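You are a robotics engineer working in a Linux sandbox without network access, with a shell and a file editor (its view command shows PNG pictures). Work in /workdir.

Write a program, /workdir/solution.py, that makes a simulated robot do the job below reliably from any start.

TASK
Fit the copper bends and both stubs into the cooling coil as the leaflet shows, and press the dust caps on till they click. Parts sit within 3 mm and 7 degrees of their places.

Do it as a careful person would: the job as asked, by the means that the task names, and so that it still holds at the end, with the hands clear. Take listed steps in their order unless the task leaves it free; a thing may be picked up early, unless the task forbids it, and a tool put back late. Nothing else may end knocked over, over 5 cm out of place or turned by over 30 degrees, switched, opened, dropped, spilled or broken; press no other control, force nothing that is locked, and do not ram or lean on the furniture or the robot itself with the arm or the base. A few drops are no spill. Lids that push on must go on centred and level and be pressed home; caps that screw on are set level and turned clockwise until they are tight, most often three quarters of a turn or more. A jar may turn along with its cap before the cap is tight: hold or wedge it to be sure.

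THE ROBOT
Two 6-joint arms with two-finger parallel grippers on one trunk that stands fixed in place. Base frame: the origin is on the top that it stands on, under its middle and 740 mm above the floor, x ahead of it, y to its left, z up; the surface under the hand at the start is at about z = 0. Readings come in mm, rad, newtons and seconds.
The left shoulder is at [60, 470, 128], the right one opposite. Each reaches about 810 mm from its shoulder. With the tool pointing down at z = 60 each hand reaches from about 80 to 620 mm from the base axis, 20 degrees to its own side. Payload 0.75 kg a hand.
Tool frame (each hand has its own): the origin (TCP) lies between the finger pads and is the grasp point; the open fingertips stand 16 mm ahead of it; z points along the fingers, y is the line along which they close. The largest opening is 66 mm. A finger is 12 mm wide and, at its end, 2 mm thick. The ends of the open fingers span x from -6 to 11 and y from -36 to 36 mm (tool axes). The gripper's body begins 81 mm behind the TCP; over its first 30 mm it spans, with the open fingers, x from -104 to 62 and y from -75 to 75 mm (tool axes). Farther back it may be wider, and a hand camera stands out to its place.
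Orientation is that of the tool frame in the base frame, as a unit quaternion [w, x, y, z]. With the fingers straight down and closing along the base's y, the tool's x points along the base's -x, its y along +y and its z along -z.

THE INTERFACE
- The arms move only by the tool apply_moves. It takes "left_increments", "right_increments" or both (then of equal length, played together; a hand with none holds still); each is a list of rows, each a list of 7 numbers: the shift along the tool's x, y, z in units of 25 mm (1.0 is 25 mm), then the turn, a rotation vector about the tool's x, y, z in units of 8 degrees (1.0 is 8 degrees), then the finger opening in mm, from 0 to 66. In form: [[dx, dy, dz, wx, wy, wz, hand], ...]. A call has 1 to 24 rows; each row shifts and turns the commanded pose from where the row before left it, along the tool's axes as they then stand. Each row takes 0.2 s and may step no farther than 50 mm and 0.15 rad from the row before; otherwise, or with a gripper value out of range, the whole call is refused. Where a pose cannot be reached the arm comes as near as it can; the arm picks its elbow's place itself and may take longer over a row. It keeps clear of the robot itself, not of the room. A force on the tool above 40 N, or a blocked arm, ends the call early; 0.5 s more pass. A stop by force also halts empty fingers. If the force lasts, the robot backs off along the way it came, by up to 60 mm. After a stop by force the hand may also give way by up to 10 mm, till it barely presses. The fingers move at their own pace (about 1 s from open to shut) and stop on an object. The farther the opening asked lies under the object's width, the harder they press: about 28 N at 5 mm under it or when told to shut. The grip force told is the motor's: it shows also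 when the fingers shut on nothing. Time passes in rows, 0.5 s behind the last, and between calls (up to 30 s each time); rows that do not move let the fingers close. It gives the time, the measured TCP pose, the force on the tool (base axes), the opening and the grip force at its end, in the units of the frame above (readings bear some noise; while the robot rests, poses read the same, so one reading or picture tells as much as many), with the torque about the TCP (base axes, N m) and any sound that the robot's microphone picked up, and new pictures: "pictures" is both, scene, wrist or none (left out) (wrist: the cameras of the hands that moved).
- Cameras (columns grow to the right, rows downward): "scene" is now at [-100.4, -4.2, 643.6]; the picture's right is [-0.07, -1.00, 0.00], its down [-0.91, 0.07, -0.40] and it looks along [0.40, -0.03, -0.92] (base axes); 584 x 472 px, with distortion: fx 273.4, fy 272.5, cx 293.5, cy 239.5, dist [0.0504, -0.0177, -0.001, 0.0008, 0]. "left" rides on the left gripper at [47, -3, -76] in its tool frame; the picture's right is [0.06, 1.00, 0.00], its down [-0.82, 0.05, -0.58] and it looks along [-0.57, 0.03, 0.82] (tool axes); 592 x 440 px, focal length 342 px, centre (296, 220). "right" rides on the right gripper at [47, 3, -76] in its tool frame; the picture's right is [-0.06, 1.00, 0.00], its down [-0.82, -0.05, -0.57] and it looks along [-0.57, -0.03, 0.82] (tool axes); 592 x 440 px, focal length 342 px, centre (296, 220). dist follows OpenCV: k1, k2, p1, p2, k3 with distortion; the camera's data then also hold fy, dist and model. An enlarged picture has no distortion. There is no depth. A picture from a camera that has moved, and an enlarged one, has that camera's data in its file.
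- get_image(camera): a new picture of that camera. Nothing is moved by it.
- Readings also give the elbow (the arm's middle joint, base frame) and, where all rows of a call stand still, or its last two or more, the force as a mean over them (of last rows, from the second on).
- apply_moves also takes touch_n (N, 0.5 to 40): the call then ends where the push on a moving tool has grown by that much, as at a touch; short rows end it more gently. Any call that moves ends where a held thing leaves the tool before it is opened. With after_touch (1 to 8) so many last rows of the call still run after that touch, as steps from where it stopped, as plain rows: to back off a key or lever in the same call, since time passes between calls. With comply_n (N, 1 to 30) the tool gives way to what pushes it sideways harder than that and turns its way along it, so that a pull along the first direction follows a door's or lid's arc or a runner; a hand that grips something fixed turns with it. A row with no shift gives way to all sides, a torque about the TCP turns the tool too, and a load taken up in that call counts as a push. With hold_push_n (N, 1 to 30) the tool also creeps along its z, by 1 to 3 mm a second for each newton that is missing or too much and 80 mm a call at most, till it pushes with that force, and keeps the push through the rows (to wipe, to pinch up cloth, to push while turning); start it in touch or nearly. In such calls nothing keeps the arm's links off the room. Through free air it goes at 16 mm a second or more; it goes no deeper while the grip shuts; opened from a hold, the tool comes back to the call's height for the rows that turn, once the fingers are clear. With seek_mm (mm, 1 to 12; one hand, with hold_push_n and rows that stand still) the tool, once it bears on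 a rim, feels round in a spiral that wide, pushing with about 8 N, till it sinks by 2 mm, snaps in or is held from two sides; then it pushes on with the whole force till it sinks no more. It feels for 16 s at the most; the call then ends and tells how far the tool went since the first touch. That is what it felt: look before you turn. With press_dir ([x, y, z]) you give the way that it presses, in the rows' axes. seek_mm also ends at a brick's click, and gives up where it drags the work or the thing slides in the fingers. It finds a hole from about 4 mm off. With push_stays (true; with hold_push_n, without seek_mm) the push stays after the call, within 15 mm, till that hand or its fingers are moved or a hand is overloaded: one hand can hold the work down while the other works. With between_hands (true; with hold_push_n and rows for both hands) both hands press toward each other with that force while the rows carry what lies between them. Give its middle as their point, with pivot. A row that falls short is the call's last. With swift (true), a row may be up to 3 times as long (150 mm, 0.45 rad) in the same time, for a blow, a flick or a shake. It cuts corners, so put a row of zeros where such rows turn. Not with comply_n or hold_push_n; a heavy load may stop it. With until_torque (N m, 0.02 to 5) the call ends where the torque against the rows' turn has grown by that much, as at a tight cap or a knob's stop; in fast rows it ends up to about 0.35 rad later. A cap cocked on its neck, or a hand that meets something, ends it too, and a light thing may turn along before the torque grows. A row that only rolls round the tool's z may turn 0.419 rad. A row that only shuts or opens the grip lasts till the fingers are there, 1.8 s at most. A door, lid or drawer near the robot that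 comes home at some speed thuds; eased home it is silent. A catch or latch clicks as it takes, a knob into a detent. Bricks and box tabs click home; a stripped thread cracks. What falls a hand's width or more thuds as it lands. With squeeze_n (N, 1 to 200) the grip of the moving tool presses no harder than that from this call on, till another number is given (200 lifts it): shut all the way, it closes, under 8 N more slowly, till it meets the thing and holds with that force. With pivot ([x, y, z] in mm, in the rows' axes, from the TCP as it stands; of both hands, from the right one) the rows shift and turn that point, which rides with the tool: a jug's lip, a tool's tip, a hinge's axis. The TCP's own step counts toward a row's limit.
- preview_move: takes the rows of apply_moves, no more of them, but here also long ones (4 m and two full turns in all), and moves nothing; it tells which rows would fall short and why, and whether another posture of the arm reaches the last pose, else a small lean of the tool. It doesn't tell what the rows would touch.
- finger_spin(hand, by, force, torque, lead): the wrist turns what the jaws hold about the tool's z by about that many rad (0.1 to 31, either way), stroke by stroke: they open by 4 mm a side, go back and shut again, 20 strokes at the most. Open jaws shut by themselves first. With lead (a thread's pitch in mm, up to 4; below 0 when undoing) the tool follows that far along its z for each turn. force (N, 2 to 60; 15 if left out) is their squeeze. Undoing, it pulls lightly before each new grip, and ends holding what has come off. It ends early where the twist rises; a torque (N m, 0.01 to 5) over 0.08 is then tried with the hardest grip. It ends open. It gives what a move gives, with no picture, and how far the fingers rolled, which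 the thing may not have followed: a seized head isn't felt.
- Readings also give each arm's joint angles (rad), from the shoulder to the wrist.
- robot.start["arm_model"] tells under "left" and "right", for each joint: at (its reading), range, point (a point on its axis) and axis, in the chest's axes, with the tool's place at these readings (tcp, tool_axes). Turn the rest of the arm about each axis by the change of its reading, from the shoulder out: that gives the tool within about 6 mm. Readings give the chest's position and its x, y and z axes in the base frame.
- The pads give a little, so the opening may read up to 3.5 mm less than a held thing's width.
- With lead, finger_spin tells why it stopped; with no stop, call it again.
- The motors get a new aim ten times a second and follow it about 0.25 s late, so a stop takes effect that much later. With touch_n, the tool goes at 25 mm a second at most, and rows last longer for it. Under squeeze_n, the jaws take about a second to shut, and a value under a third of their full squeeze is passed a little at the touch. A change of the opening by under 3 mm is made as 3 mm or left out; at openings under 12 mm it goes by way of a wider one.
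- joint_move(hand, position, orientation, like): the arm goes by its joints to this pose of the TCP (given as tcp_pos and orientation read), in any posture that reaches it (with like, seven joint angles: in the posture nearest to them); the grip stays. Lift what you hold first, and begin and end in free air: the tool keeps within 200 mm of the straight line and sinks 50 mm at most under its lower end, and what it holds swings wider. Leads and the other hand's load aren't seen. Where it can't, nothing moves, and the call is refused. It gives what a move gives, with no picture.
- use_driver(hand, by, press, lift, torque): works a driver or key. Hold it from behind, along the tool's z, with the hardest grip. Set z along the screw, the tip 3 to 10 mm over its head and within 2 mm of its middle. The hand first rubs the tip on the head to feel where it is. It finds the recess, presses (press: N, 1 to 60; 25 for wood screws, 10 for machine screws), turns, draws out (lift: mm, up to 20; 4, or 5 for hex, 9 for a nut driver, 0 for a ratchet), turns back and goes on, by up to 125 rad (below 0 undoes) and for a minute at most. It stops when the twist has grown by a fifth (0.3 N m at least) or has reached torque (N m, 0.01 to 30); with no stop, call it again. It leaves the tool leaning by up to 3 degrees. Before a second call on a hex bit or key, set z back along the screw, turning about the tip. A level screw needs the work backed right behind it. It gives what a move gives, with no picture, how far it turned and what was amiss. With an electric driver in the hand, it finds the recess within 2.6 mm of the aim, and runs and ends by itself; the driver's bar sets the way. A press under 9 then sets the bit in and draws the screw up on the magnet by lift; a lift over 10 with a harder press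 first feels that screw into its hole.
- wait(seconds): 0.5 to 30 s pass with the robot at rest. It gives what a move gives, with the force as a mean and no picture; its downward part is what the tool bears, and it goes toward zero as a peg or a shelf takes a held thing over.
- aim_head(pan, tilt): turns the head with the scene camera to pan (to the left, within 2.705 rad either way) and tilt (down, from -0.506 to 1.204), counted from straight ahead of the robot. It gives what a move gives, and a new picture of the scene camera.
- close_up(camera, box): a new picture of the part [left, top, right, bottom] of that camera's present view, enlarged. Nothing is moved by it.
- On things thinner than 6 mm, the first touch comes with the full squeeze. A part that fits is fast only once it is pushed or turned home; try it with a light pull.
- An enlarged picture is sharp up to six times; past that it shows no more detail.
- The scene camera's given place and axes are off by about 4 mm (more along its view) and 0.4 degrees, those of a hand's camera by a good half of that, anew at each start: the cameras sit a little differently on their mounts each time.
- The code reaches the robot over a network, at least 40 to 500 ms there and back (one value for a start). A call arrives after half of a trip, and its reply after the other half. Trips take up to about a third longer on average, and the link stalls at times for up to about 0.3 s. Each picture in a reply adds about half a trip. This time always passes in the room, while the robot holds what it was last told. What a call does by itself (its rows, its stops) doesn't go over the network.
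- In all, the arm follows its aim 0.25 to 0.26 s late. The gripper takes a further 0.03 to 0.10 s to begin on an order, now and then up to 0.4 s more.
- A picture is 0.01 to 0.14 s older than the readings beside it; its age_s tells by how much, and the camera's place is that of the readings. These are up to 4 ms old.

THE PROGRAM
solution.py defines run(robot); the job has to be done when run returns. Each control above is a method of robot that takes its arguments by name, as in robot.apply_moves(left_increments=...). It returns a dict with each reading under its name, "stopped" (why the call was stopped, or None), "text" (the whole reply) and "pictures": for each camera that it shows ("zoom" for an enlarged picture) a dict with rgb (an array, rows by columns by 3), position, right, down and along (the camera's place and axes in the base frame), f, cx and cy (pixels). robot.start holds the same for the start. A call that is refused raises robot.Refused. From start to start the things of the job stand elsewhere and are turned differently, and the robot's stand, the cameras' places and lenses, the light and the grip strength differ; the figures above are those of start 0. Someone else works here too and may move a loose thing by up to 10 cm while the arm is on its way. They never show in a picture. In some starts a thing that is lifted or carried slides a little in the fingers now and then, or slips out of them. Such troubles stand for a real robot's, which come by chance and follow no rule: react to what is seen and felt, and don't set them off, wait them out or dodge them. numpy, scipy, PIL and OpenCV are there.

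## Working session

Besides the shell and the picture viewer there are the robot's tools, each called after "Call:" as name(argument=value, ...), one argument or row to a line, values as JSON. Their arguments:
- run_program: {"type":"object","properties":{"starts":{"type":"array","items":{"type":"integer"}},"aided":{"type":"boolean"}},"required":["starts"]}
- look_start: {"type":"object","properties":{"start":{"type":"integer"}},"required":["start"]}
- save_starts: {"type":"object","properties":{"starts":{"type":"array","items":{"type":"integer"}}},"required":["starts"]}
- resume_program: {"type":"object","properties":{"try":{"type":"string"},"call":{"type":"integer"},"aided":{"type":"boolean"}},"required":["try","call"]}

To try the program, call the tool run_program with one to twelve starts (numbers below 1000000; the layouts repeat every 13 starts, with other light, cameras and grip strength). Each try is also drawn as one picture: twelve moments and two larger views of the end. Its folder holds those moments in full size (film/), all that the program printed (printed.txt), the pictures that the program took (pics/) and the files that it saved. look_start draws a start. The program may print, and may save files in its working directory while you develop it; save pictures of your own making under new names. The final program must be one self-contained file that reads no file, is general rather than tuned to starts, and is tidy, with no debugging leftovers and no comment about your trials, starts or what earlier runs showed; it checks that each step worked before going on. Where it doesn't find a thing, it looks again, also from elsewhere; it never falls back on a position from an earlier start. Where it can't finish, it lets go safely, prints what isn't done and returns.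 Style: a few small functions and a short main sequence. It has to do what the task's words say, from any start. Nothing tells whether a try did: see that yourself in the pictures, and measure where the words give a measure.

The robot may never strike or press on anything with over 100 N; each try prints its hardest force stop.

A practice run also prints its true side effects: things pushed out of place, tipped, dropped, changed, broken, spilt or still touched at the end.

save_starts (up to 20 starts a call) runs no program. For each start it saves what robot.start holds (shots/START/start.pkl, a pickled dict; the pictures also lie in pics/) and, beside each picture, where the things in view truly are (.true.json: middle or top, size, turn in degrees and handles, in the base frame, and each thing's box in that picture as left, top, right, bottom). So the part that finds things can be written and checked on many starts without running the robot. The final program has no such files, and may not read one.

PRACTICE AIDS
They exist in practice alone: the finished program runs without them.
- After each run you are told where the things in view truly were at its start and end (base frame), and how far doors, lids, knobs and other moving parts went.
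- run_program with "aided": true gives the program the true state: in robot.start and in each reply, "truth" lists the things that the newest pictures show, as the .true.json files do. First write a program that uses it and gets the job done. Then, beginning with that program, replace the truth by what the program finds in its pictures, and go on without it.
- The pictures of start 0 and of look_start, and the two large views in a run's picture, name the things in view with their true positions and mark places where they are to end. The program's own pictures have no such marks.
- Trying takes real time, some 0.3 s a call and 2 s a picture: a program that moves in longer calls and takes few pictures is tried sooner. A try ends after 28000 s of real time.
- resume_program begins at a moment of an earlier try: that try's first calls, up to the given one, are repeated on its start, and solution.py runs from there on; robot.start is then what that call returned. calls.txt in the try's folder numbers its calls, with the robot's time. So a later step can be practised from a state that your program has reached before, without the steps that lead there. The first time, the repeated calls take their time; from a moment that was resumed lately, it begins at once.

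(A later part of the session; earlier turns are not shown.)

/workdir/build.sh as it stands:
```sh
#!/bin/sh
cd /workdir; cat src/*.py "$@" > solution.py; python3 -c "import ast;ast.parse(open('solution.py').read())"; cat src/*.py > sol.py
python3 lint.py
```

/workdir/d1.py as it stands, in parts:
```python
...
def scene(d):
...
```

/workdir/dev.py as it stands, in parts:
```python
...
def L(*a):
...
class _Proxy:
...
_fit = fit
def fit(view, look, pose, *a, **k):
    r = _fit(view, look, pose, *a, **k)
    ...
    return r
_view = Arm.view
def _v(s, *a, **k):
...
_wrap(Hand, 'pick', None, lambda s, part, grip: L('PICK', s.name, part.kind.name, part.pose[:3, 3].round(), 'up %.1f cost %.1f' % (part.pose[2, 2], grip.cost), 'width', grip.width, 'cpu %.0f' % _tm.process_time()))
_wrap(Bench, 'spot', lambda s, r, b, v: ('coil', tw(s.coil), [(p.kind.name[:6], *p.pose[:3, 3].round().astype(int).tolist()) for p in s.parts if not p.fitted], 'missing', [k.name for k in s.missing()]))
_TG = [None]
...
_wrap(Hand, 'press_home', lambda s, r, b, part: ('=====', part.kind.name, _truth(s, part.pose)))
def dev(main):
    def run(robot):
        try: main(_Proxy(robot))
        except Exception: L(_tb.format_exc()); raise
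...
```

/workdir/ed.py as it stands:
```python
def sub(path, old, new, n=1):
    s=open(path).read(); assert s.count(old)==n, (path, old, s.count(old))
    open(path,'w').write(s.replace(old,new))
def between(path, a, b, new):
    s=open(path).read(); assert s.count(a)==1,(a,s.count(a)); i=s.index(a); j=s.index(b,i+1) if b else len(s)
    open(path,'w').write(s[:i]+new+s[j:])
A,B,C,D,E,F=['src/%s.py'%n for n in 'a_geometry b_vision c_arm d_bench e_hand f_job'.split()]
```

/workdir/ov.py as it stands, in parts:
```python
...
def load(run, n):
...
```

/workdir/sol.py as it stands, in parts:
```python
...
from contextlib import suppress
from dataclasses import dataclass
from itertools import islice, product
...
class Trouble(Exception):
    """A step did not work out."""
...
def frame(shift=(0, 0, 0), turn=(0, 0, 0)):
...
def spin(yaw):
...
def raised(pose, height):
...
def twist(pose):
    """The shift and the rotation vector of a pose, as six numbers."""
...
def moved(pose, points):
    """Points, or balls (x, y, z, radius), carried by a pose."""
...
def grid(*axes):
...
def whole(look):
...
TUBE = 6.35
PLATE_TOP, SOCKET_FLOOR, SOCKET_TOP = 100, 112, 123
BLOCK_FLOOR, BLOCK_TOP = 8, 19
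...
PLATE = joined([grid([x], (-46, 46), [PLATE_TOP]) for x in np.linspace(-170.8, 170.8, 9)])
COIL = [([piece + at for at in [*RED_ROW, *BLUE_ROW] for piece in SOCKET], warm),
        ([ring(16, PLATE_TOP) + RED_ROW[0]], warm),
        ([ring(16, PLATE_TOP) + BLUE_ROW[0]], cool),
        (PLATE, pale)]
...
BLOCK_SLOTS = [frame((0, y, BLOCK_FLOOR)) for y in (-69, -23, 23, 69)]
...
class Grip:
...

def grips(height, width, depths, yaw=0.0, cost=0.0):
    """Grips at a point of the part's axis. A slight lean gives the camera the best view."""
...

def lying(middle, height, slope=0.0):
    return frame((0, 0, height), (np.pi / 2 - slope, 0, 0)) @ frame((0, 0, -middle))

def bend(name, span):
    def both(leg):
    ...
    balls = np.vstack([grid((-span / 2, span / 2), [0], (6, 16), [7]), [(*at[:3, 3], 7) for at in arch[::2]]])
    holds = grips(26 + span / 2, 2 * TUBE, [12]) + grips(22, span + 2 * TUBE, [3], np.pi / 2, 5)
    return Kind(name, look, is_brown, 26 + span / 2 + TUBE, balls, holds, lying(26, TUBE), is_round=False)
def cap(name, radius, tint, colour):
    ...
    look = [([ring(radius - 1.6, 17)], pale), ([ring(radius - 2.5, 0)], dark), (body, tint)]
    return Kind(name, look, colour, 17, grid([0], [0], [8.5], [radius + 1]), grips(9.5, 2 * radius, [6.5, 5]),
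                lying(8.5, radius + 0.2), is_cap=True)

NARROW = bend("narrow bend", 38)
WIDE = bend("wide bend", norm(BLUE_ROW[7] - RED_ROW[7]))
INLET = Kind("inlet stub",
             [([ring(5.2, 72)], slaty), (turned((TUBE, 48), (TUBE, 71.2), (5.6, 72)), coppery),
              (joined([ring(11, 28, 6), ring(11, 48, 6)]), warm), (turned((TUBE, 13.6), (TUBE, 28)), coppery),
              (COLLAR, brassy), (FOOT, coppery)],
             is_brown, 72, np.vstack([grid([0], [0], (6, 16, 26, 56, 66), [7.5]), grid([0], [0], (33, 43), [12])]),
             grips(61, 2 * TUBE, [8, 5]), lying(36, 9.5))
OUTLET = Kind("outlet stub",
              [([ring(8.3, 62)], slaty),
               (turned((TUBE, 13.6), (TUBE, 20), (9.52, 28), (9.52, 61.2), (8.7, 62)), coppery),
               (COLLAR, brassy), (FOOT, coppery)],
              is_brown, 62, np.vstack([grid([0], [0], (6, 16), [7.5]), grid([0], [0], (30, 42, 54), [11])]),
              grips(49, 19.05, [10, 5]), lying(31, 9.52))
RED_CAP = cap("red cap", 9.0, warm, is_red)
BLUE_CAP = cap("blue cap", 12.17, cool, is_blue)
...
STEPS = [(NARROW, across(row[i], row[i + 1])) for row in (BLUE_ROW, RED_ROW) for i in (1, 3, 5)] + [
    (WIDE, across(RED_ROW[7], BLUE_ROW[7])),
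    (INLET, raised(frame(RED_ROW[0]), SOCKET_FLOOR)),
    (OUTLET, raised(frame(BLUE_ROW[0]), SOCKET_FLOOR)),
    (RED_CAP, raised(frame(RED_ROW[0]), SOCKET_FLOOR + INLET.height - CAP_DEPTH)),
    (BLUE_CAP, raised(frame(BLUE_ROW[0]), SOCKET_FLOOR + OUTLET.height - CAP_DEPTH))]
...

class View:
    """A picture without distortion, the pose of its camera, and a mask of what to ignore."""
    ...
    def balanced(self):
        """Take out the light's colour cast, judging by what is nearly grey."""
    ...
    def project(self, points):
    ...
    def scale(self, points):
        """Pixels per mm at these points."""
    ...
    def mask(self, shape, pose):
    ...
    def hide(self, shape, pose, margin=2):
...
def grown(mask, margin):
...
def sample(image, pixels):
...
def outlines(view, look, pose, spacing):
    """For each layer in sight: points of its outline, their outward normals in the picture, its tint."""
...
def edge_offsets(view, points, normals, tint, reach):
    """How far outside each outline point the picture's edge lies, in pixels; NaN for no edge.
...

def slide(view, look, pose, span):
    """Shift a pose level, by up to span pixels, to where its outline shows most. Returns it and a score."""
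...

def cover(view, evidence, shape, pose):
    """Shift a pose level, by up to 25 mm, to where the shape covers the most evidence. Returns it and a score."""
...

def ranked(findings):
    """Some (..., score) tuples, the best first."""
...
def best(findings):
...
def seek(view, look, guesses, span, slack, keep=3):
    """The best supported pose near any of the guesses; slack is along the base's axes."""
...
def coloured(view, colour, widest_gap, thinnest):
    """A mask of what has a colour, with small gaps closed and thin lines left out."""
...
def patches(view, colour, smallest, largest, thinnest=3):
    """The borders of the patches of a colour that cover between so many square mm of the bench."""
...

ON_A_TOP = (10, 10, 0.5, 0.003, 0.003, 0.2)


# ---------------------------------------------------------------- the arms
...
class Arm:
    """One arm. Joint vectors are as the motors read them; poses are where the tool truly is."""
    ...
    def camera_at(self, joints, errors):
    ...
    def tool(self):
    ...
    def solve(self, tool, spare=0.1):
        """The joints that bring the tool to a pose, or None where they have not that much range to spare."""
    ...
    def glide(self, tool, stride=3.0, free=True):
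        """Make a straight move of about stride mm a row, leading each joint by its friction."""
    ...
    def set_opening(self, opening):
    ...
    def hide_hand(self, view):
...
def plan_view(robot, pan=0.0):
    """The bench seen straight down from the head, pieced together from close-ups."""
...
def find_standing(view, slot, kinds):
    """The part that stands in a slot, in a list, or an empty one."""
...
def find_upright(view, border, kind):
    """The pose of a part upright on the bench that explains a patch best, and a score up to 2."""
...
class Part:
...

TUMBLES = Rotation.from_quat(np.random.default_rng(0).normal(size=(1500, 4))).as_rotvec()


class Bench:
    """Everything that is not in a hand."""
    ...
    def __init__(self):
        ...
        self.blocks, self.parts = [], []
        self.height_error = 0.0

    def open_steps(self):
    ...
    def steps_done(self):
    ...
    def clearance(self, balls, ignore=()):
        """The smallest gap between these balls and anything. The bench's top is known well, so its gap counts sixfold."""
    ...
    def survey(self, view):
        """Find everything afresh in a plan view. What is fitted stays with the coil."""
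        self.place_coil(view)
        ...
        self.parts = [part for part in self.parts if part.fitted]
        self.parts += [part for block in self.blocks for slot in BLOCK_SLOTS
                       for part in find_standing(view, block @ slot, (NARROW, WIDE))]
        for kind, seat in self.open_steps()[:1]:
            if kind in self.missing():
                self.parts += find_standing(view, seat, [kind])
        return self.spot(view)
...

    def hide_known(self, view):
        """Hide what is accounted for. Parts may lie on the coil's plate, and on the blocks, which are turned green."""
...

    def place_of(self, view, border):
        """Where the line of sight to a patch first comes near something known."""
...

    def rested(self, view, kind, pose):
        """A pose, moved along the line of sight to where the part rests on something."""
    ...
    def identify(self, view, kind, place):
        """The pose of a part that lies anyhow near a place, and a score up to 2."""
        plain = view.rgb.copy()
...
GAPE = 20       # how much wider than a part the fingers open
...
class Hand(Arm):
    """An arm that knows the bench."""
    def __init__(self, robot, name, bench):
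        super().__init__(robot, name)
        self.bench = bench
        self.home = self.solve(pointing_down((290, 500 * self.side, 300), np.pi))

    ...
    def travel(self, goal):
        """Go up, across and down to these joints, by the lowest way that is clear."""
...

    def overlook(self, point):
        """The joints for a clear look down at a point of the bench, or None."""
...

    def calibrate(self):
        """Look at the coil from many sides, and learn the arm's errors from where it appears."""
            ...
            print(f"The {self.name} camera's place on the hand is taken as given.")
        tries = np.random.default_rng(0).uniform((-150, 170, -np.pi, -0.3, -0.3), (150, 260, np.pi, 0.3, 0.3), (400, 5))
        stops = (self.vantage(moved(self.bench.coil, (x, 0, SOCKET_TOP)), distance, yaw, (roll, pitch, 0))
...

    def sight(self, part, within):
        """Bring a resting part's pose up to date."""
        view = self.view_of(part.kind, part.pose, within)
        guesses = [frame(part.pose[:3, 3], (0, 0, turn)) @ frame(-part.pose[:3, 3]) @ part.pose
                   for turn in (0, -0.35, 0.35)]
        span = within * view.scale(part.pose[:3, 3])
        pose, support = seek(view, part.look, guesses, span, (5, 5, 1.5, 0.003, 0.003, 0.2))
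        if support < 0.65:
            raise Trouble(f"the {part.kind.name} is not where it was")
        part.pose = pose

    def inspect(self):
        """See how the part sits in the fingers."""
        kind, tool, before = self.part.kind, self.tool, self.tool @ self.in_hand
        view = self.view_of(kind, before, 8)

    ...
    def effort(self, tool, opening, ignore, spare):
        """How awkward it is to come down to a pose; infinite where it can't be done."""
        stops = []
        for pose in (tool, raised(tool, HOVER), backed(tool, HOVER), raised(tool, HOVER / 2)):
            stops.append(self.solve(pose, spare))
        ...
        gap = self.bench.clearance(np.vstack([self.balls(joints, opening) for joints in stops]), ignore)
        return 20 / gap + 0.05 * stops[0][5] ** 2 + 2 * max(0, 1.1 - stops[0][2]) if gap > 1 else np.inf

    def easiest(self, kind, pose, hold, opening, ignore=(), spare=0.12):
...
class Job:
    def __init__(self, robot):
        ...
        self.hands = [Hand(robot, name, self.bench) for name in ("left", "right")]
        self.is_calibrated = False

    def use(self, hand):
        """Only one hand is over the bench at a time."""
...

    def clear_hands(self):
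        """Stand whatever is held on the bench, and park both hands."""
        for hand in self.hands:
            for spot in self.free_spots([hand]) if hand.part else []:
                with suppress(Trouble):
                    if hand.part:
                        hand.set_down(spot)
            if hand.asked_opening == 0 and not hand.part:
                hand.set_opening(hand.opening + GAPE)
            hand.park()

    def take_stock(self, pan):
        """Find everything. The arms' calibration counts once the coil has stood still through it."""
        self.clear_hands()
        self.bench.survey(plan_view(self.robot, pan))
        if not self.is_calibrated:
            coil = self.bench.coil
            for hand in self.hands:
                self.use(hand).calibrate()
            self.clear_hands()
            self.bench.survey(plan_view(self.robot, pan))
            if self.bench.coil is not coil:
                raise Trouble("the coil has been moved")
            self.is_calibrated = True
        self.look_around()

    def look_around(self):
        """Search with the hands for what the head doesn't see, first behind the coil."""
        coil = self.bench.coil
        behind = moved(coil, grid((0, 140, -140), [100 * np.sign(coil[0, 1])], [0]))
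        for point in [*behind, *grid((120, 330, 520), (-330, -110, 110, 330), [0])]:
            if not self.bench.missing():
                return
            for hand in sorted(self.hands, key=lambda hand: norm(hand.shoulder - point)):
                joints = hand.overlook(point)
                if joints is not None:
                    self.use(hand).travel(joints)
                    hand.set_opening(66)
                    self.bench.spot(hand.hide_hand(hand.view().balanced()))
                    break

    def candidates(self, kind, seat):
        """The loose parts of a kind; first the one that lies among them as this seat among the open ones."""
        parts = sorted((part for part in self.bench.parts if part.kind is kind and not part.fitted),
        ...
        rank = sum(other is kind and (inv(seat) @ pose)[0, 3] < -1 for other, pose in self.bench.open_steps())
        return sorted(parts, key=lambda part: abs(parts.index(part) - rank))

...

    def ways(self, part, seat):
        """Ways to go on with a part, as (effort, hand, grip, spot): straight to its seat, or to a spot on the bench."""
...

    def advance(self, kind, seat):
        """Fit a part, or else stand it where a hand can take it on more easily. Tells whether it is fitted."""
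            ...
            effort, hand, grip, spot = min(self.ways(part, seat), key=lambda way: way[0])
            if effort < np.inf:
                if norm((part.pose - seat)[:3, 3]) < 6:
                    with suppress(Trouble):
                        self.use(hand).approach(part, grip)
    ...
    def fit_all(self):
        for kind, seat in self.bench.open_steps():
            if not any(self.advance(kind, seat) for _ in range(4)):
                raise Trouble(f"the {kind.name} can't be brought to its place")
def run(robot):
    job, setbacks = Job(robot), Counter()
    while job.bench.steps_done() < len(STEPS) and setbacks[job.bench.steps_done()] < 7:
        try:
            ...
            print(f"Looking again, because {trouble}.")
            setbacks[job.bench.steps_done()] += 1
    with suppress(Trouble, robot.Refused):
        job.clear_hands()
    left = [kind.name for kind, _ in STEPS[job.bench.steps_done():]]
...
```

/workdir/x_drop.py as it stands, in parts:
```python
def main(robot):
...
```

View /workdir/tmp/m.png

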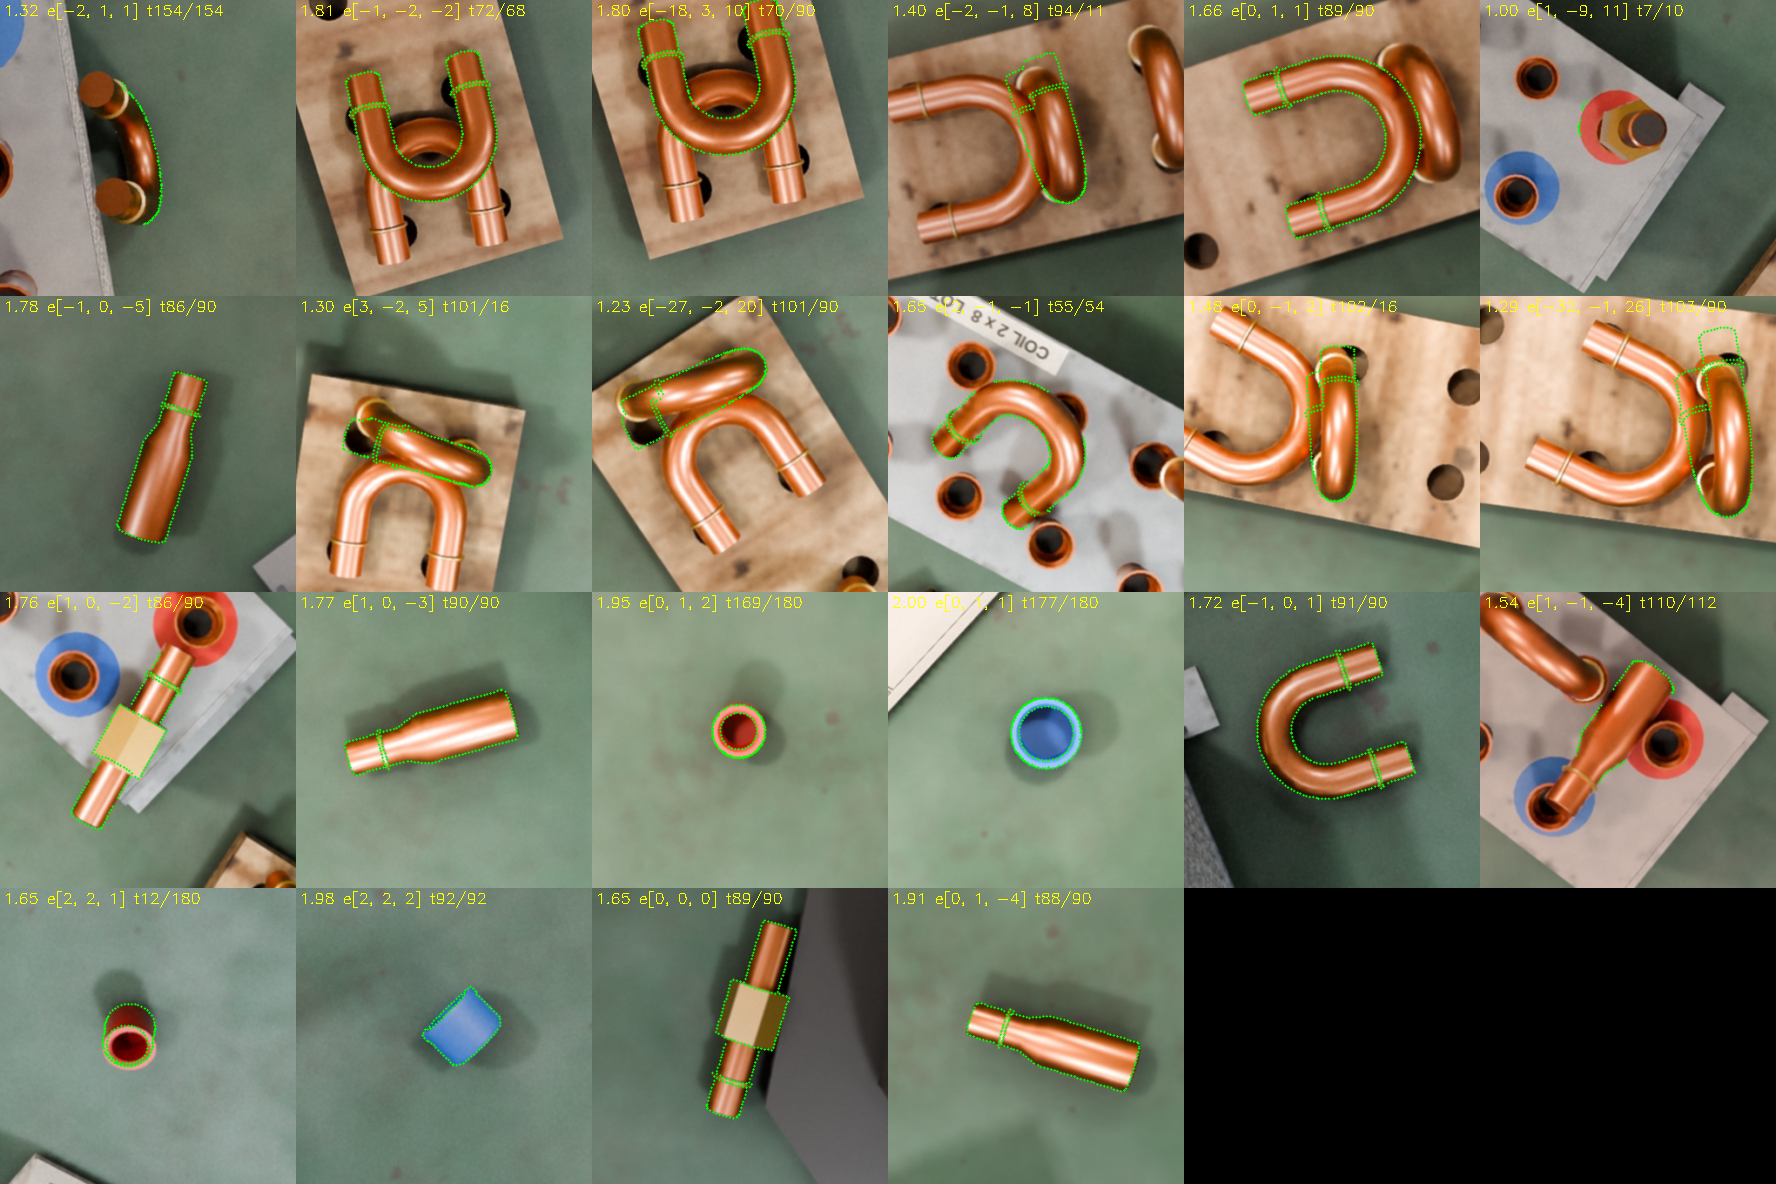

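```bash
cd /workdir && cat > e6.py <<'E'
from ed import *
between(B,'def fit(view, look','def slide(','''def edge_table(view, look, placed, state, reach):
    """A row for each outline point: how far off its edge lies, how far it may, and how it moves with the state."""
    pose = placed(state)
    nudges = [placed(state + nudge) @ inv(pose) for nudge in np.eye(7)[:6] * 1e-4]
    table = [np.zeros((0, 9))]
    for points, normals, tint in outlines(view, look, pose, 3):
        offsets = np.nan_to_num(edge_offsets(view, points, normals, tint, reach), nan=1e3) - state[6]
        shifts = view.project(np.array([moved(nudge, points) for nudge in nudges])) - view.project(points)
        tolerances = np.maximum(1.3, 0.3 * view.scale(points))
        table.append(np.c_[offsets, tolerances, (shifts * normals).sum(2).T * 1e4, np.ones(len(points))])
    return np.vstack(table)


def fit(views, look, pose, slack, pivot=None, reaches=(12, 8, 5, 3), start=None):
    """Refine a pose in one view or several. slack gives its six uncertainties about the pivot, or about itself.

    The search may start elsewhere. Returns the pose and its support: the share of the outline that lies on edges.
    """
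    pivot = pose if pivot is None else pivot
    prior = np.r_[slack, 0.5] ** -2.0   # the seventh unknown is how much blur swells the outline
    state = np.zeros(7) if start is None else np.r_[twist(inv(pivot) @ start @ inv(pose) @ pivot), 0]

    def placed(x):
        return pivot @ frame(x[:3], x[3:6]) @ inv(pivot) @ pose

    for reach in reaches:
        table = np.vstack([edge_table(view, look, placed, state, reach) for view in np.atleast_1d(views)])
        if len(table) < 10:
            return pose, 0.0
        offsets, tolerances, rates, step = table[:, 0], table[:, 1], table[:, 2:], np.zeros(7)
        for spread in np.geomspace(reach, max(0.8, reach / 5), 5):
            weights = (1 + ((offsets - rates @ step) / spread) ** 2) ** -2 * min(1, 100 / len(table)) / spread ** 2
            step = np.linalg.solve(rates.T @ (rates * weights[:, None]) + np.diag(prior),
                                   rates.T @ (weights * offsets) - prior * state)
        state += step
    return placed(state), np.mean(abs(offsets - rates @ step) < tolerances)


''')
between(B,'def cover(','def ranked(','''def cover(views, evidence, shape, pose):
    """Shift a pose by up to 25 mm to where the shape covers the most evidence in all views. Returns it and a score."""
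    planes, levels, score = [], [], 0
    for view, weights in zip(views, evidence):
        stride = int(2.5 * view.scale(pose[:3, 3]) + 1)
        shifts = SHIFTS * stride
        pixels = np.vstack([(0, 0), np.argwhere(view.mask(shape, pose)[::stride, ::stride].T) * stride])
        covered = sample(weights, pixels[:, None] + shifts).sum(0)
        x, y = (view.project(pose[:3, 3]) + shifts[covered.argmax()] - view.centre) / view.f
        planes.append(np.array([(1, 0, -x), (0, 1, -y)]) @ view.pose[:3, :3].T)
        levels.extend(planes[-1] @ view.pose[:3, 3])
        score += covered.max()
    return frame(np.linalg.pinv(np.vstack(planes)) @ levels - pose[:3, 3]) @ pose, score


''')
sub(B,'''ON_A_TOP = (10, 10, 0.5, 0.003, 0.003, 0.2)

''','')
sub(B,'''class View:''','''ON_A_TOP = (10, 10, 0.5, 0.003, 0.003, 0.2)     # the slack of a thing that stands on something level
SHIFTS = grid(range(-10, 11), range(-10, 11))


class View:''')
sub(D,'''TUMBLES = Rotation.from_quat(np.random.default_rng(0).normal(size=(1500, 4))).as_rotvec()


''','')
between(D,'    def rested(self',None,'''    def identify(self, views, kind, place):
        """The pose of a part that lies anyhow near a place, and a score up to 2."""
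        rests = [self.unexplained(view) for view in views]
        marks = [coloured(rest, kind.colour, 11, 5) for rest in rests]
        evidence = [np.float32(np.where(mark, 1, np.where(rest.hidden, -0.1, -1))) for mark, rest in zip(marks, rests)]
        middle = frame((0, 0, kind.height / 2))

        def likeliest(turns):
            return ranked(cover(views, evidence, kind.shape, frame(place) @ turn @ inv(middle)) for turn in turns)[:12]

        def refined(pose):
            look = Part(kind, pose).look
            pose = fit(views, look, pose, (5, 5, 5, 0.2, 0.2, 0.2), pose @ middle, (16, 12, 10, 8, 8))[0]
            supports = [fit(view, look, pose, (1, 1, 1, 0.01, 0.01, 0.01), reaches=(6, 4, 3))[1] for view in views]
            shares = [cv2.mean(mark, view.mask(whole(look), pose))[0] for view, mark in zip(views, marks)]
            return pose, np.mean(supports) * min(1, 3 * np.mean(shares))

        level = [likeliest(spin(yaw) @ frame(turn=(tilt, 0, 0)) for yaw in np.arange(0, 6.28, 0.2))[:3]
                 for tilt in (0, np.pi / 2, np.pi)]
        tumbles = Rotation.from_quat(np.random.default_rng(0).normal(size=(300 if kind.is_round else 1000, 4)))
        tumbled = likeliest(frame(turn=turn) for turn in tumbles.as_rotvec())
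        pose, score = best(refined(pose) for pose, _ in sum(level, tumbled))
        gap = min(moved(pose, np.vstack(kind.shape))[:, 2].min() - (0, BLOCK_TOP, PLATE_TOP), key=abs)
        return raised(pose, -gap if abs(gap) < 4 else 0), score
''')
sub(D,'''near a place, and a score up to 2."""''','''near a place, and its support in these views."""''')
between(D,'    def hide_known(self','    def place_of(','''    def unexplained(self, view):
        """A copy of a view with all that is known hidden, but for the coil's plate and the blocks, painted green."""
        view = deepcopy(view)
        boxes = [grown(view.mask([grid(*[(-1, 1)] * 3) * half], pose), 2) for pose, half in self.boxes()]
        view.hidden |= (boxes[0] | boxes[1]) & ~view.mask(PLATE, self.coil)
        for wood in boxes[2:2 + len(self.blocks)]:
            if wood.any():
                view.rgb[wood > 0] *= (125, 150, 130) / (np.median(view.rgb[wood > 0], 0) + 1)
        for leaflet in boxes[2 + len(self.blocks):]:
            view.hidden |= leaflet
        for look, pose in [(COIL[:3], self.coil)] + [(part.look, part.pose) for part in self.parts]:
            view.hide(whole(look), pose, 3)
        return view

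    def admit(self, parts):
        """Take in parts that seem to stand upright, except where that is in doubt."""
        self.parts += [part for part in parts if all(norm(part.pose[:3, 3] - at) > 15 for at in self.doubts)]

    def spot(self, view):
        """Take in the missing stubs and caps that stand upright. Returns the places of what may be other parts."""
        view = self.unexplained(view)
        findings = ranked((kind, self.place_of(view, border), *find_upright(view, border, kind))
                          for kind in dict.fromkeys(self.missing()) for border in patches(view, kind.colour, 120, 4500))
        explained = []
        for kind, place, pose, score in findings:
            if score > 1.45 and kind.is_round and kind in self.missing() and place not in explained:
                self.admit([Part(kind, pose)])
                explained += [] if kind in self.missing() else [place]
        return [place for kind, place, _, _ in findings if kind in self.missing() and place not in explained]

''')
sub(D,'''        self.parts += [part for block in self.blocks for slot in BLOCK_SLOTS
                       for part in find_standing(view, block @ slot, (NARROW, WIDE))]
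''','''        for block, slot in product(self.blocks, BLOCK_SLOTS):
            self.admit(find_standing(view, block @ slot, (NARROW, WIDE)))
''')
sub(D,'self.parts += find_standing(view, seat, [kind])','self.admit(find_standing(view, seat, [kind]))')
sub(D,'''        self.height_error = 0.0
''','''        self.doubts = []    # places where a part may not stand as it seems to from afar
        self.height_error = 0.0
''')
sub(D,'''What is fitted stays with the coil."""''','''Returns places that need a closer look."""''')
sub(A,'from dataclasses','from copy import deepcopy\nfrom dataclasses')

# grips
between(A,'def grips(height','def lying(','''def grips(place, width, depths, yaw=0.0, cost=0.0):
    """Grips at a place of the part. A slight lean gives the camera the best view; fallen parts need more."""
    return [Grip(frame(place, (0, 0, yaw)) @ frame(turn=(np.pi, 0, 0))
                 @ frame(turn=(0, np.radians(lean), 0)) @ frame((-3, 0, depth - 15.4)),
                 width, cost + min(((lean + 12) / 14) ** 2, 5) + (depths[0] - depth) / 2)
            for lean in (-12, 0, -25, 15, -40, 40, -55, 55, -90, 90, -135, 135) for depth in depths]


''')
between(A,'def lying(','def bend(','''def lying(middle, height):
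    return frame((0, 0, height), (np.pi / 2, 0, 0)) @ frame((0, 0, -middle))


''')
sub(A,'grips(26 + span / 2, 2 * TUBE, [12]) + grips(22, span + 2 * TUBE, [3], np.pi / 2, 5)','grips((0, 0, 26 + span / 2), 2 * TUBE, [12]) + grips((span / 2, 0, 22), 2 * TUBE, [6, 2], np.pi / 2, 5)')
sub(A,'grips(9.5, 2 * radius, [6.5, 5]),\n                lying','\n                grips((0, 0, 9.5), 2 * radius, [6.5, 5, 3]), lying'); sub(A,'[radius + 1]), \n','[radius + 1]),\n')
sub(A,'grips(61, 2 * TUBE, [8, 5])','grips((0, 0, 61), 2 * TUBE, [8, 5])')
sub(A,'grips(49, 19.05','grips((0, 0, 49), 19.05')

between(E,'    def overlook(self, point):','    def calibrate(','''    def overlooks(self, point, distance, pitch):
        """The joints for clear looks down at a point, from all the sides that the arm reaches."""
        def is_clear(joints):
            ray = np.linspace(point, self.camera_at(joints, self.errors)[:3, 3], 30)[4:]
            return self.bench.clearance(np.c_[ray, np.full(len(ray), 10)], self.bench.parts) > 0

        stops = [self.vantage(point, distance, yaw, (0, pitch, 0)) for yaw in np.arange(0, 6.28, 0.3)]
        return sorted(filter(is_clear, (joints for joints in stops if joints is not None)), key=lambda joints: joints[5])

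    def scan(self, point):
        """Look for missing parts round a point. Returns places that need a closer look, or None if out of reach."""
        stops = self.overlooks(point, 300, 0.5) or self.overlooks(point, 300, 0.1)
        if not stops:
            return None
        self.travel(min(stops, key=lambda joints: abs(joints[5])))
        self.set_opening(66)
        return self.bench.spot(self.hide_hand(self.view().balanced()))

    def examine(self, place):
        """Look at a place from three sides for a missing part that lies anyhow. Tells whether the arm got there."""
        stops = self.overlooks(place, 230, 0.15) or self.overlooks(place, 280, 0.4)
        if len(stops) < 4:
            return False
        views = []
        for side in (1, 3.5, 6):
            self.travel(stops[int(len(stops) * (side + self.chance.uniform(-0.5, 0.5)) / 7)])
            self.set_opening(66)
            views.append(self.hide_hand(self.view(np.array([place]), 70).balanced()))
        kinds = dict.fromkeys(self.bench.missing())
        kind, pose, support = best((kind, *self.bench.identify(views, kind, place)) for kind in kinds)
        if support > 0.6:
            self.bench.parts.append(Part(kind, pose))
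        return True

''')
sub(E,'''        self.bench = bench
''','''        self.bench, self.chance = bench, np.random.default_rng(0)
''')
sub(E,'np.random.default_rng(0).uniform((-150','self.chance.uniform((-150')
between(E,'    def sight(self, part, within):','    def inspect(','''    def sight(self, part, within):
        """Bring a resting part's pose up to date. From afar, a cap that is upside down looks upright."""
        view = self.view_of(part.kind, part.pose, within)
        guesses = [frame(part.pose[:3, 3], (0, 0, turn)) @ frame(-part.pose[:3, 3]) @ part.pose
                   for turn in (0, -0.35, 0.35)]
        span, tilt = within * view.scale(part.pose[:3, 3]), 0.003 if part.pose[2, 2] > 0.9997 else 0.03
        pose, support = seek(view, part.look, guesses, span, (5, 5, 1.5, tilt, tilt, 0.2))
        if part.kind.is_cap:
            flipped = pose @ frame((0, 0, part.kind.height), (np.pi, 0, 0))
            support *= seek(view, part.look, [flipped], span, ON_A_TOP)[1] < support + 0.03
        if support < 0.6:
            raise Trouble(f"the {part.kind.name} is not as it was seen")
        part.pose = pose

''')
sub(E,'''        stops = []
        for pose in (tool, raised''','''        stops, lean = [], np.arccos(np.clip(-tool[2, 2], -1, 1))
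        if lean > 1:
            return np.inf
        for pose in (tool, raised''')
sub(E,'''        return 20 / gap + 0.05 * stops[0][5] ** 2 + 2 * max(0, 1.1 - stops[0][2]) if gap > 1 else np.inf
''','''        strain = 0.05 * stops[0][5] ** 2 + 2 * max(0, 1.1 - stops[0][2]) + 10 * max(0, lean - 0.5) ** 2
        return strain + 20 / gap if gap > 1 else np.inf
''')

between(F,'    def clear_hands(self):','    def candidates(','''    def clear_hands(self):
        """Put whatever is held on the bench, and park both hands."""
        for hand in self.hands:
            for spot in self.free_spots([hand]) + self.lying_spots(hand, hand.part.kind) if hand.part else []:
                with suppress(Trouble):
                    if hand.part:
                        hand.set_down(spot)
            if hand.asked_opening == 0 and not hand.part:
                hand.set_opening(hand.opening + GAPE)
            hand.park()

    def survey(self, pan):
        self.clear_hands()
        return self.bench.survey(plan_view(self.robot, pan))

    def take_stock(self, pan):
        """Find everything. The arms' calibration counts once the coil has stood still through it."""
        places = self.survey(pan)
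        if not self.is_calibrated:
            coil = self.bench.coil
            for hand in self.hands:
                self.use(hand).calibrate()
            places = self.survey(pan)
            if self.bench.coil is not coil:
                raise Trouble("the coil has been moved")
            self.is_calibrated = True
        self.look_around(places)

    def nearest(self, point):
        return sorted(self.hands, key=lambda hand: norm(hand.shoulder - point))

    def leads(self, places):
        """Places that need a closer look: what the head saw, and what the hands see, first behind the coil."""
        coil = self.bench.coil
        behind = moved(coil, grid((0, 140, -140), [100 * np.sign(coil[0, 1])], [0]))
        for point in [*behind, *grid((120, 330, 520), (-330, -110, 110, 330), [0])]:
            yield from places
            scans = (self.use(hand).scan(point) for hand in self.nearest(point) if self.bench.missing())
            places = next((seen for seen in scans if seen is not None), [])
        yield from places

    def look_around(self, places):
        """Search with the hands for the parts that the head hasn't made out."""
        fruitless = []
        for place in self.leads(places):
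            missing = self.bench.missing()
            if missing and all(norm(place - other) > 30 for other in fruitless):
                any(self.use(hand).examine(place) for hand in self.nearest(place))
                if self.bench.missing() == missing:
                    fruitless.append(np.array(place))

''')
sub(F,'''"""The loose parts of a kind; first the one that lies among them as this seat among the open ones."""''','''"""The loose parts of a kind; first any that fell, then the one that lies among them as this seat does."""''')
sub(F,'key=lambda part: abs(parts.index(part) - rank))','key=lambda part: (abs(part.pose[2, 3] - BLOCK_FLOOR) < 3, abs(parts.index(part) - rank)))')
between(F,'    def ways(self','    def advance(','''    def lying_spots(self, hand, kind):
        return [spot @ spin(yaw) @ kind.lying for spot in self.free_spots([hand])[:2] for yaw in np.arange(0, 6.28, 0.8)]

    def ways(self, part, seat):
        """Ways to go on with a part, as (effort, hand, grip, spot).

        It goes straight to its seat, or is stood on the bench, or, failing both, is laid where it can be stood up.
        """
        ways = [(effort, hand, grip, None) for hand in self.hands for effort, grip in [hand.plan(part, seat)]]
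        if min(way[0] for way in ways) > 4.5:
            for giver, taker in product(self.hands, repeat=2):
                for spot in self.free_spots([giver, taker]):
                    effort, grip = giver.plan(part, spot)
                    if grip:
                        ways.append((0.6 * (effort + taker.plan(Part(part.kind, spot), seat)[0]) + 1, giver, grip, spot))
        if min(way[0] for way in ways) == np.inf:
            for hand in self.hands:
                for spot in self.lying_spots(hand, part.kind):
                    effort, grip = hand.plan(part, spot)
                    if grip:
                        upright = frame(spot[:3, 3] * (1, 1, 0))
                        ways.append((effort + hand.plan(Part(part.kind, spot), upright)[0], hand, grip, spot))
        return ways

''')
sub(F,'''            if effort < np.inf:
                if norm((part.pose - seat)[:3, 3]) < 6:
''','''            self.last_tried = part.pose[:3, 3]
            if effort < np.inf:
                if norm((part.pose - seat)[:3, 3]) < 6 and part.pose[2, 2] > 0.997:
''')
sub(F,'''        self.is_calibrated = False
''','''        self.is_calibrated = False
        self.last_tried = np.zeros(3)
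''')
sub(F,'''            setbacks[job.bench.steps_done()] += 1
''','''            setbacks[job.bench.steps_done()] += 1
            job.bench.doubts = [] if setbacks[job.bench.steps_done()] % 2 else [job.last_tried]
''')
sub(F,'setbacks[job.bench.steps_done()] < 7','setbacks[job.bench.steps_done()] < 9')
sub('dev.py','def dev(main):','''_ident = Bench.identify
def _id(s, views, kind, place):
    r = _ident(s, views, kind, place); T = getattr(_ROBOT[0], '__dict__', {}).get('truth') or []
    c = moved(r[0], (0, 0, kind.height / 2)); t = min(T, key=lambda t: norm(t['centre'] - c), default=None)
    L('identify', kind.name, np.round(place), '%.2f' % r[1], c.round(), 'tilt %d' % np.degrees(np.arccos(r[0][2, 2])), t and (t['name'][:11], t['centre'], t['tilt']))
    _pk.dump(dict(coil=s.coil, leaflet=s.leaflet, blocks=s.blocks, parts=[(p.kind.name, p.pose) for p in s.parts], views=[v.no for v in views], place=place, truth=T, missing=[k.name for k in s.missing()]), open('id%04d.pkl' % views[-1].no, 'wb'))
    return r
Bench.identify = _id; _ROBOT = [None]
def dev(main):''')
sub('dev.py','try: main(_Proxy(robot))','try: _ROBOT[0] = _Proxy(robot); main(_ROBOT[0])')
sub('dev.py',"'missing', [k.name for k in s.missing()]))","'missing', [k.name for k in s.missing()], 'leads', np.round(r).tolist()))")
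sub('dev.py','''_view = Arm.view''','''def _dc(s, memo):
    v = object.__new__(View); v.__dict__ = {k: x.copy() if isinstance(x, np.ndarray) else x for k, x in s.__dict__.items()}; return v
View.__deepcopy__ = _dc
_view = Arm.view''')
E
python3 e6.py; ./build.sh dev.py x_full.py
cat > p2.py <<'E'
"""offline regrasp planning on fallen parts"""
import time
from ov import *
from d1 import scene
C,S=pickle.load(open('runs/019_start48/calls.pkl','rb'))
class R: start=dict(S,pictures={a:dict(rgb=np.zeros((440,592,3)),f=342,cx=296,cy=220,position=(0,0,0),right=(1,0,0),down=(0,1,0),along=(0,0,1)) for a in ('left','right')})
D,v,b,s=scene('runs/019_start48'); job=Job(R); job.bench.__dict__.update(b.__dict__); b=job.bench
base=[p for p in b.parts if p.kind is NARROW]; blk=min(b.blocks,key=lambda x:x[1,3])
flip=frame((0,0,17),(np.pi,0,0))
cases=[(k,frame(at,(0,0,y))@k.lying) for k in (NARROW,INLET,RED_CAP) for at,y in (((420,120,0),0),((420,120,0),1.6),((520,-250,0),1.6),((520,-250,0),4.7),((150,-150,0),3.1))]
cases+=[(BLUE_CAP,frame((520,-250,0))@flip),(RED_CAP,frame((150,-150,0))@flip),(WIDE,blk@frame((0,0,19))@WIDE.lying),(NARROW,blk@frame((0,0,19))),(OUTLET,b.coil@frame((-160,10,100))@OUTLET.lying),(RED_CAP,b.coil@frame((-155,20,100))@flip)]
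for k,pose in cases:
    part=Part(k,pose); b.parts=base+[part]; seat=b.coil@[s for kk,s in STEPS if kk is k][0]; t0=time.time(); out=[]
    for _ in range(5):
        e,h,g,spot=min(job.ways(part,seat),key=lambda w:w[0])
        if e==np.inf: out.append('NONE'); break
        out.append('%s e%.0f lean%d->%s'%(h.name[0],e,np.degrees(np.arccos(-g.tool[2,2])),'seat' if spot is None else 'up' if spot[2,2]>.9 else 'lie'))
        if spot is None: break
        part.pose=spot
    print(k.name[:6],pose[:3,3].round().astype(int).tolist(),round(pose[2,2]),'; '.join(out),'%.0fs'%(time.time()-t0))
E
python3 p2.py
```

```text
long lines [728, 819, 820, 847, 1030, 1212, 1386, 1399]
narrow [420, 146, 6] 0 r e17 lean40->up; l e3 lean11->seat 1s
narrow [394, 119, 6] 0 l e33 lean90->lie; l e13 lean54->up; l e1 lean11->seat 3s
narrow [494, -251, 6] 0 r e30 lean90->lie; r e15 lean54->up; r e3 lean11->up; l e1 lean11->seat 4s
narrow [546, -250, 6] 0 r e15 lean54->up; r e2 lean11->up; l e1 lean11->seat 2s
narrow [149, -176, 6] 0 r e17 lean54->up; r e2 lean11->up; l e1 lean11->seat 2s
inlet  [420, 156, 9] 0 r e8 lean40->up; l e1 lean11->seat 8s
inlet  [384, 119, 9] 0 l e19 lean90->lie; l e8 lean40->up; l e1 lean12->seat 14s
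inlet  [484, -251, 9] 0 r e19 lean90->lie; r e8 lean54->up; l e1 lean11->seat 14s
inlet  [556, -250, 9] 0 r e8 lean54->up; l e1 lean11->seat 8s
inlet  [149, -186, 9] 0 r e28 lean90->lie; r e8 lean54->up; l e1 lean11->seat 15s
red ca [420, 128, 9] 0 r e9 lean40->up; l e2 lean11->seat 11s
red ca [412, 120, 9] 0 l e19 lean90->lie; l e9 lean40->up; l e2 lean11->seat 22s
red ca [512, -250, 9] 0 r e18 lean90->lie; r e9 lean40->up; l e2 lean11->seat 24s
red ca [528, -250, 9] 0 r e9 lean40->up; l e2 lean11->seat 13s
red ca [150, -158, 9] 0 r e18 lean90->lie; r e9 lean40->up; l e2 lean11->seat 27s
blue c [520, -250, 17] -1 r e22 lean135->lie; r e8 lean40->up; l e2 lean11->seat 22s
red ca [150, -150, 17] -1 r e29 lean135->lie; r e9 lean40->up; l e2 lean11->seat 26s
wide b [317, -177, 25] 0 r e18 lean54->up; r e1 lean11->seat 1s
narrow [343, -176, 19] 1 r e7 lean11->up; l e1 lean11->seat 1s
outlet [308, 238, 110] 0 NONE 5s
red ca [287, 232, 117] -1 l e34 lean135->lie; l e9 lean40->up; l e2 lean11->seat 21s
```

```bash
cd /workdir && python3 - <<'E'
from ed import *
sub(F,'for _ in range(4)):','for _ in range(6)):')
E
cat > x_slip.py <<'E'
_RNG = [None]; _DONE = set(); _MODE = [None]
def _drop(s):
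    L('DROP', _MODE[0], s.part.kind.name, (s.tool @ s.in_hand)[:3, 3].round()); _MODE[0] = None
    s.set_opening(s.opening + 8)
    held = s.part; s.glide(raised(s.tool, 15), 8); s.set_opening(0)
    s.part = None; s.set_opening(40); raise Trouble('injected')
_pick = Hand.pick; _carry = Hand.carry
def _p(s, part, grip):
    _pick(s, part, grip); rng = _RNG[0]; n = s.bench.steps_done()
    if n not in _DONE:
        _DONE.add(n)
        if rng.random() < (0.45 if n < 7 else 0.7):
            _MODE[0] = rng.choice(['low', 'seat'], p=[0.75, 0.25])
    if _MODE[0] == 'low':
        s.glide(frame((*rng.normal(0, 1.5, 2), rng.uniform(-20, 10))) @ s.tool @ frame(turn=(0, rng.normal(0, 0.04), 0))); _drop(s)
def _c(s, pose):
    r = _carry(s, pose)
    if _MODE[0] == 'seat': _drop(s)
    return r
Hand.pick = _p; Hand.carry = _c
_run = run
def main(robot):
    _RNG[0] = np.random.default_rng(int(abs(robot.start['left_tcp_pos'][0]) * 10 + robot.start['pictures']['scene']['f'] * 100))
    _run(robot)
run = dev(main)
E
./build.sh dev.py x_slip.py
cat > ev.sh <<'E'
#!/bin/sh
for d in runs/$1*; do echo "== $d"; grep -E "DROP|identify|RAISED|Traceback|Error" $d/log.txt | sed -E 's/ +/ /g; s/\[ /[/g; s/ \]/]/g; s/\.0//g; s/\. / /g; s/[a-z_]+ RAISED Trouble//; s/identify/id/' | uniq | cut -c1-130 | head -${2:-30}; done
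E
chmod +x ev.sh
```

```text
long lines [728, 819, 820, 847, 1030, 1212, 1386, 1399]
```

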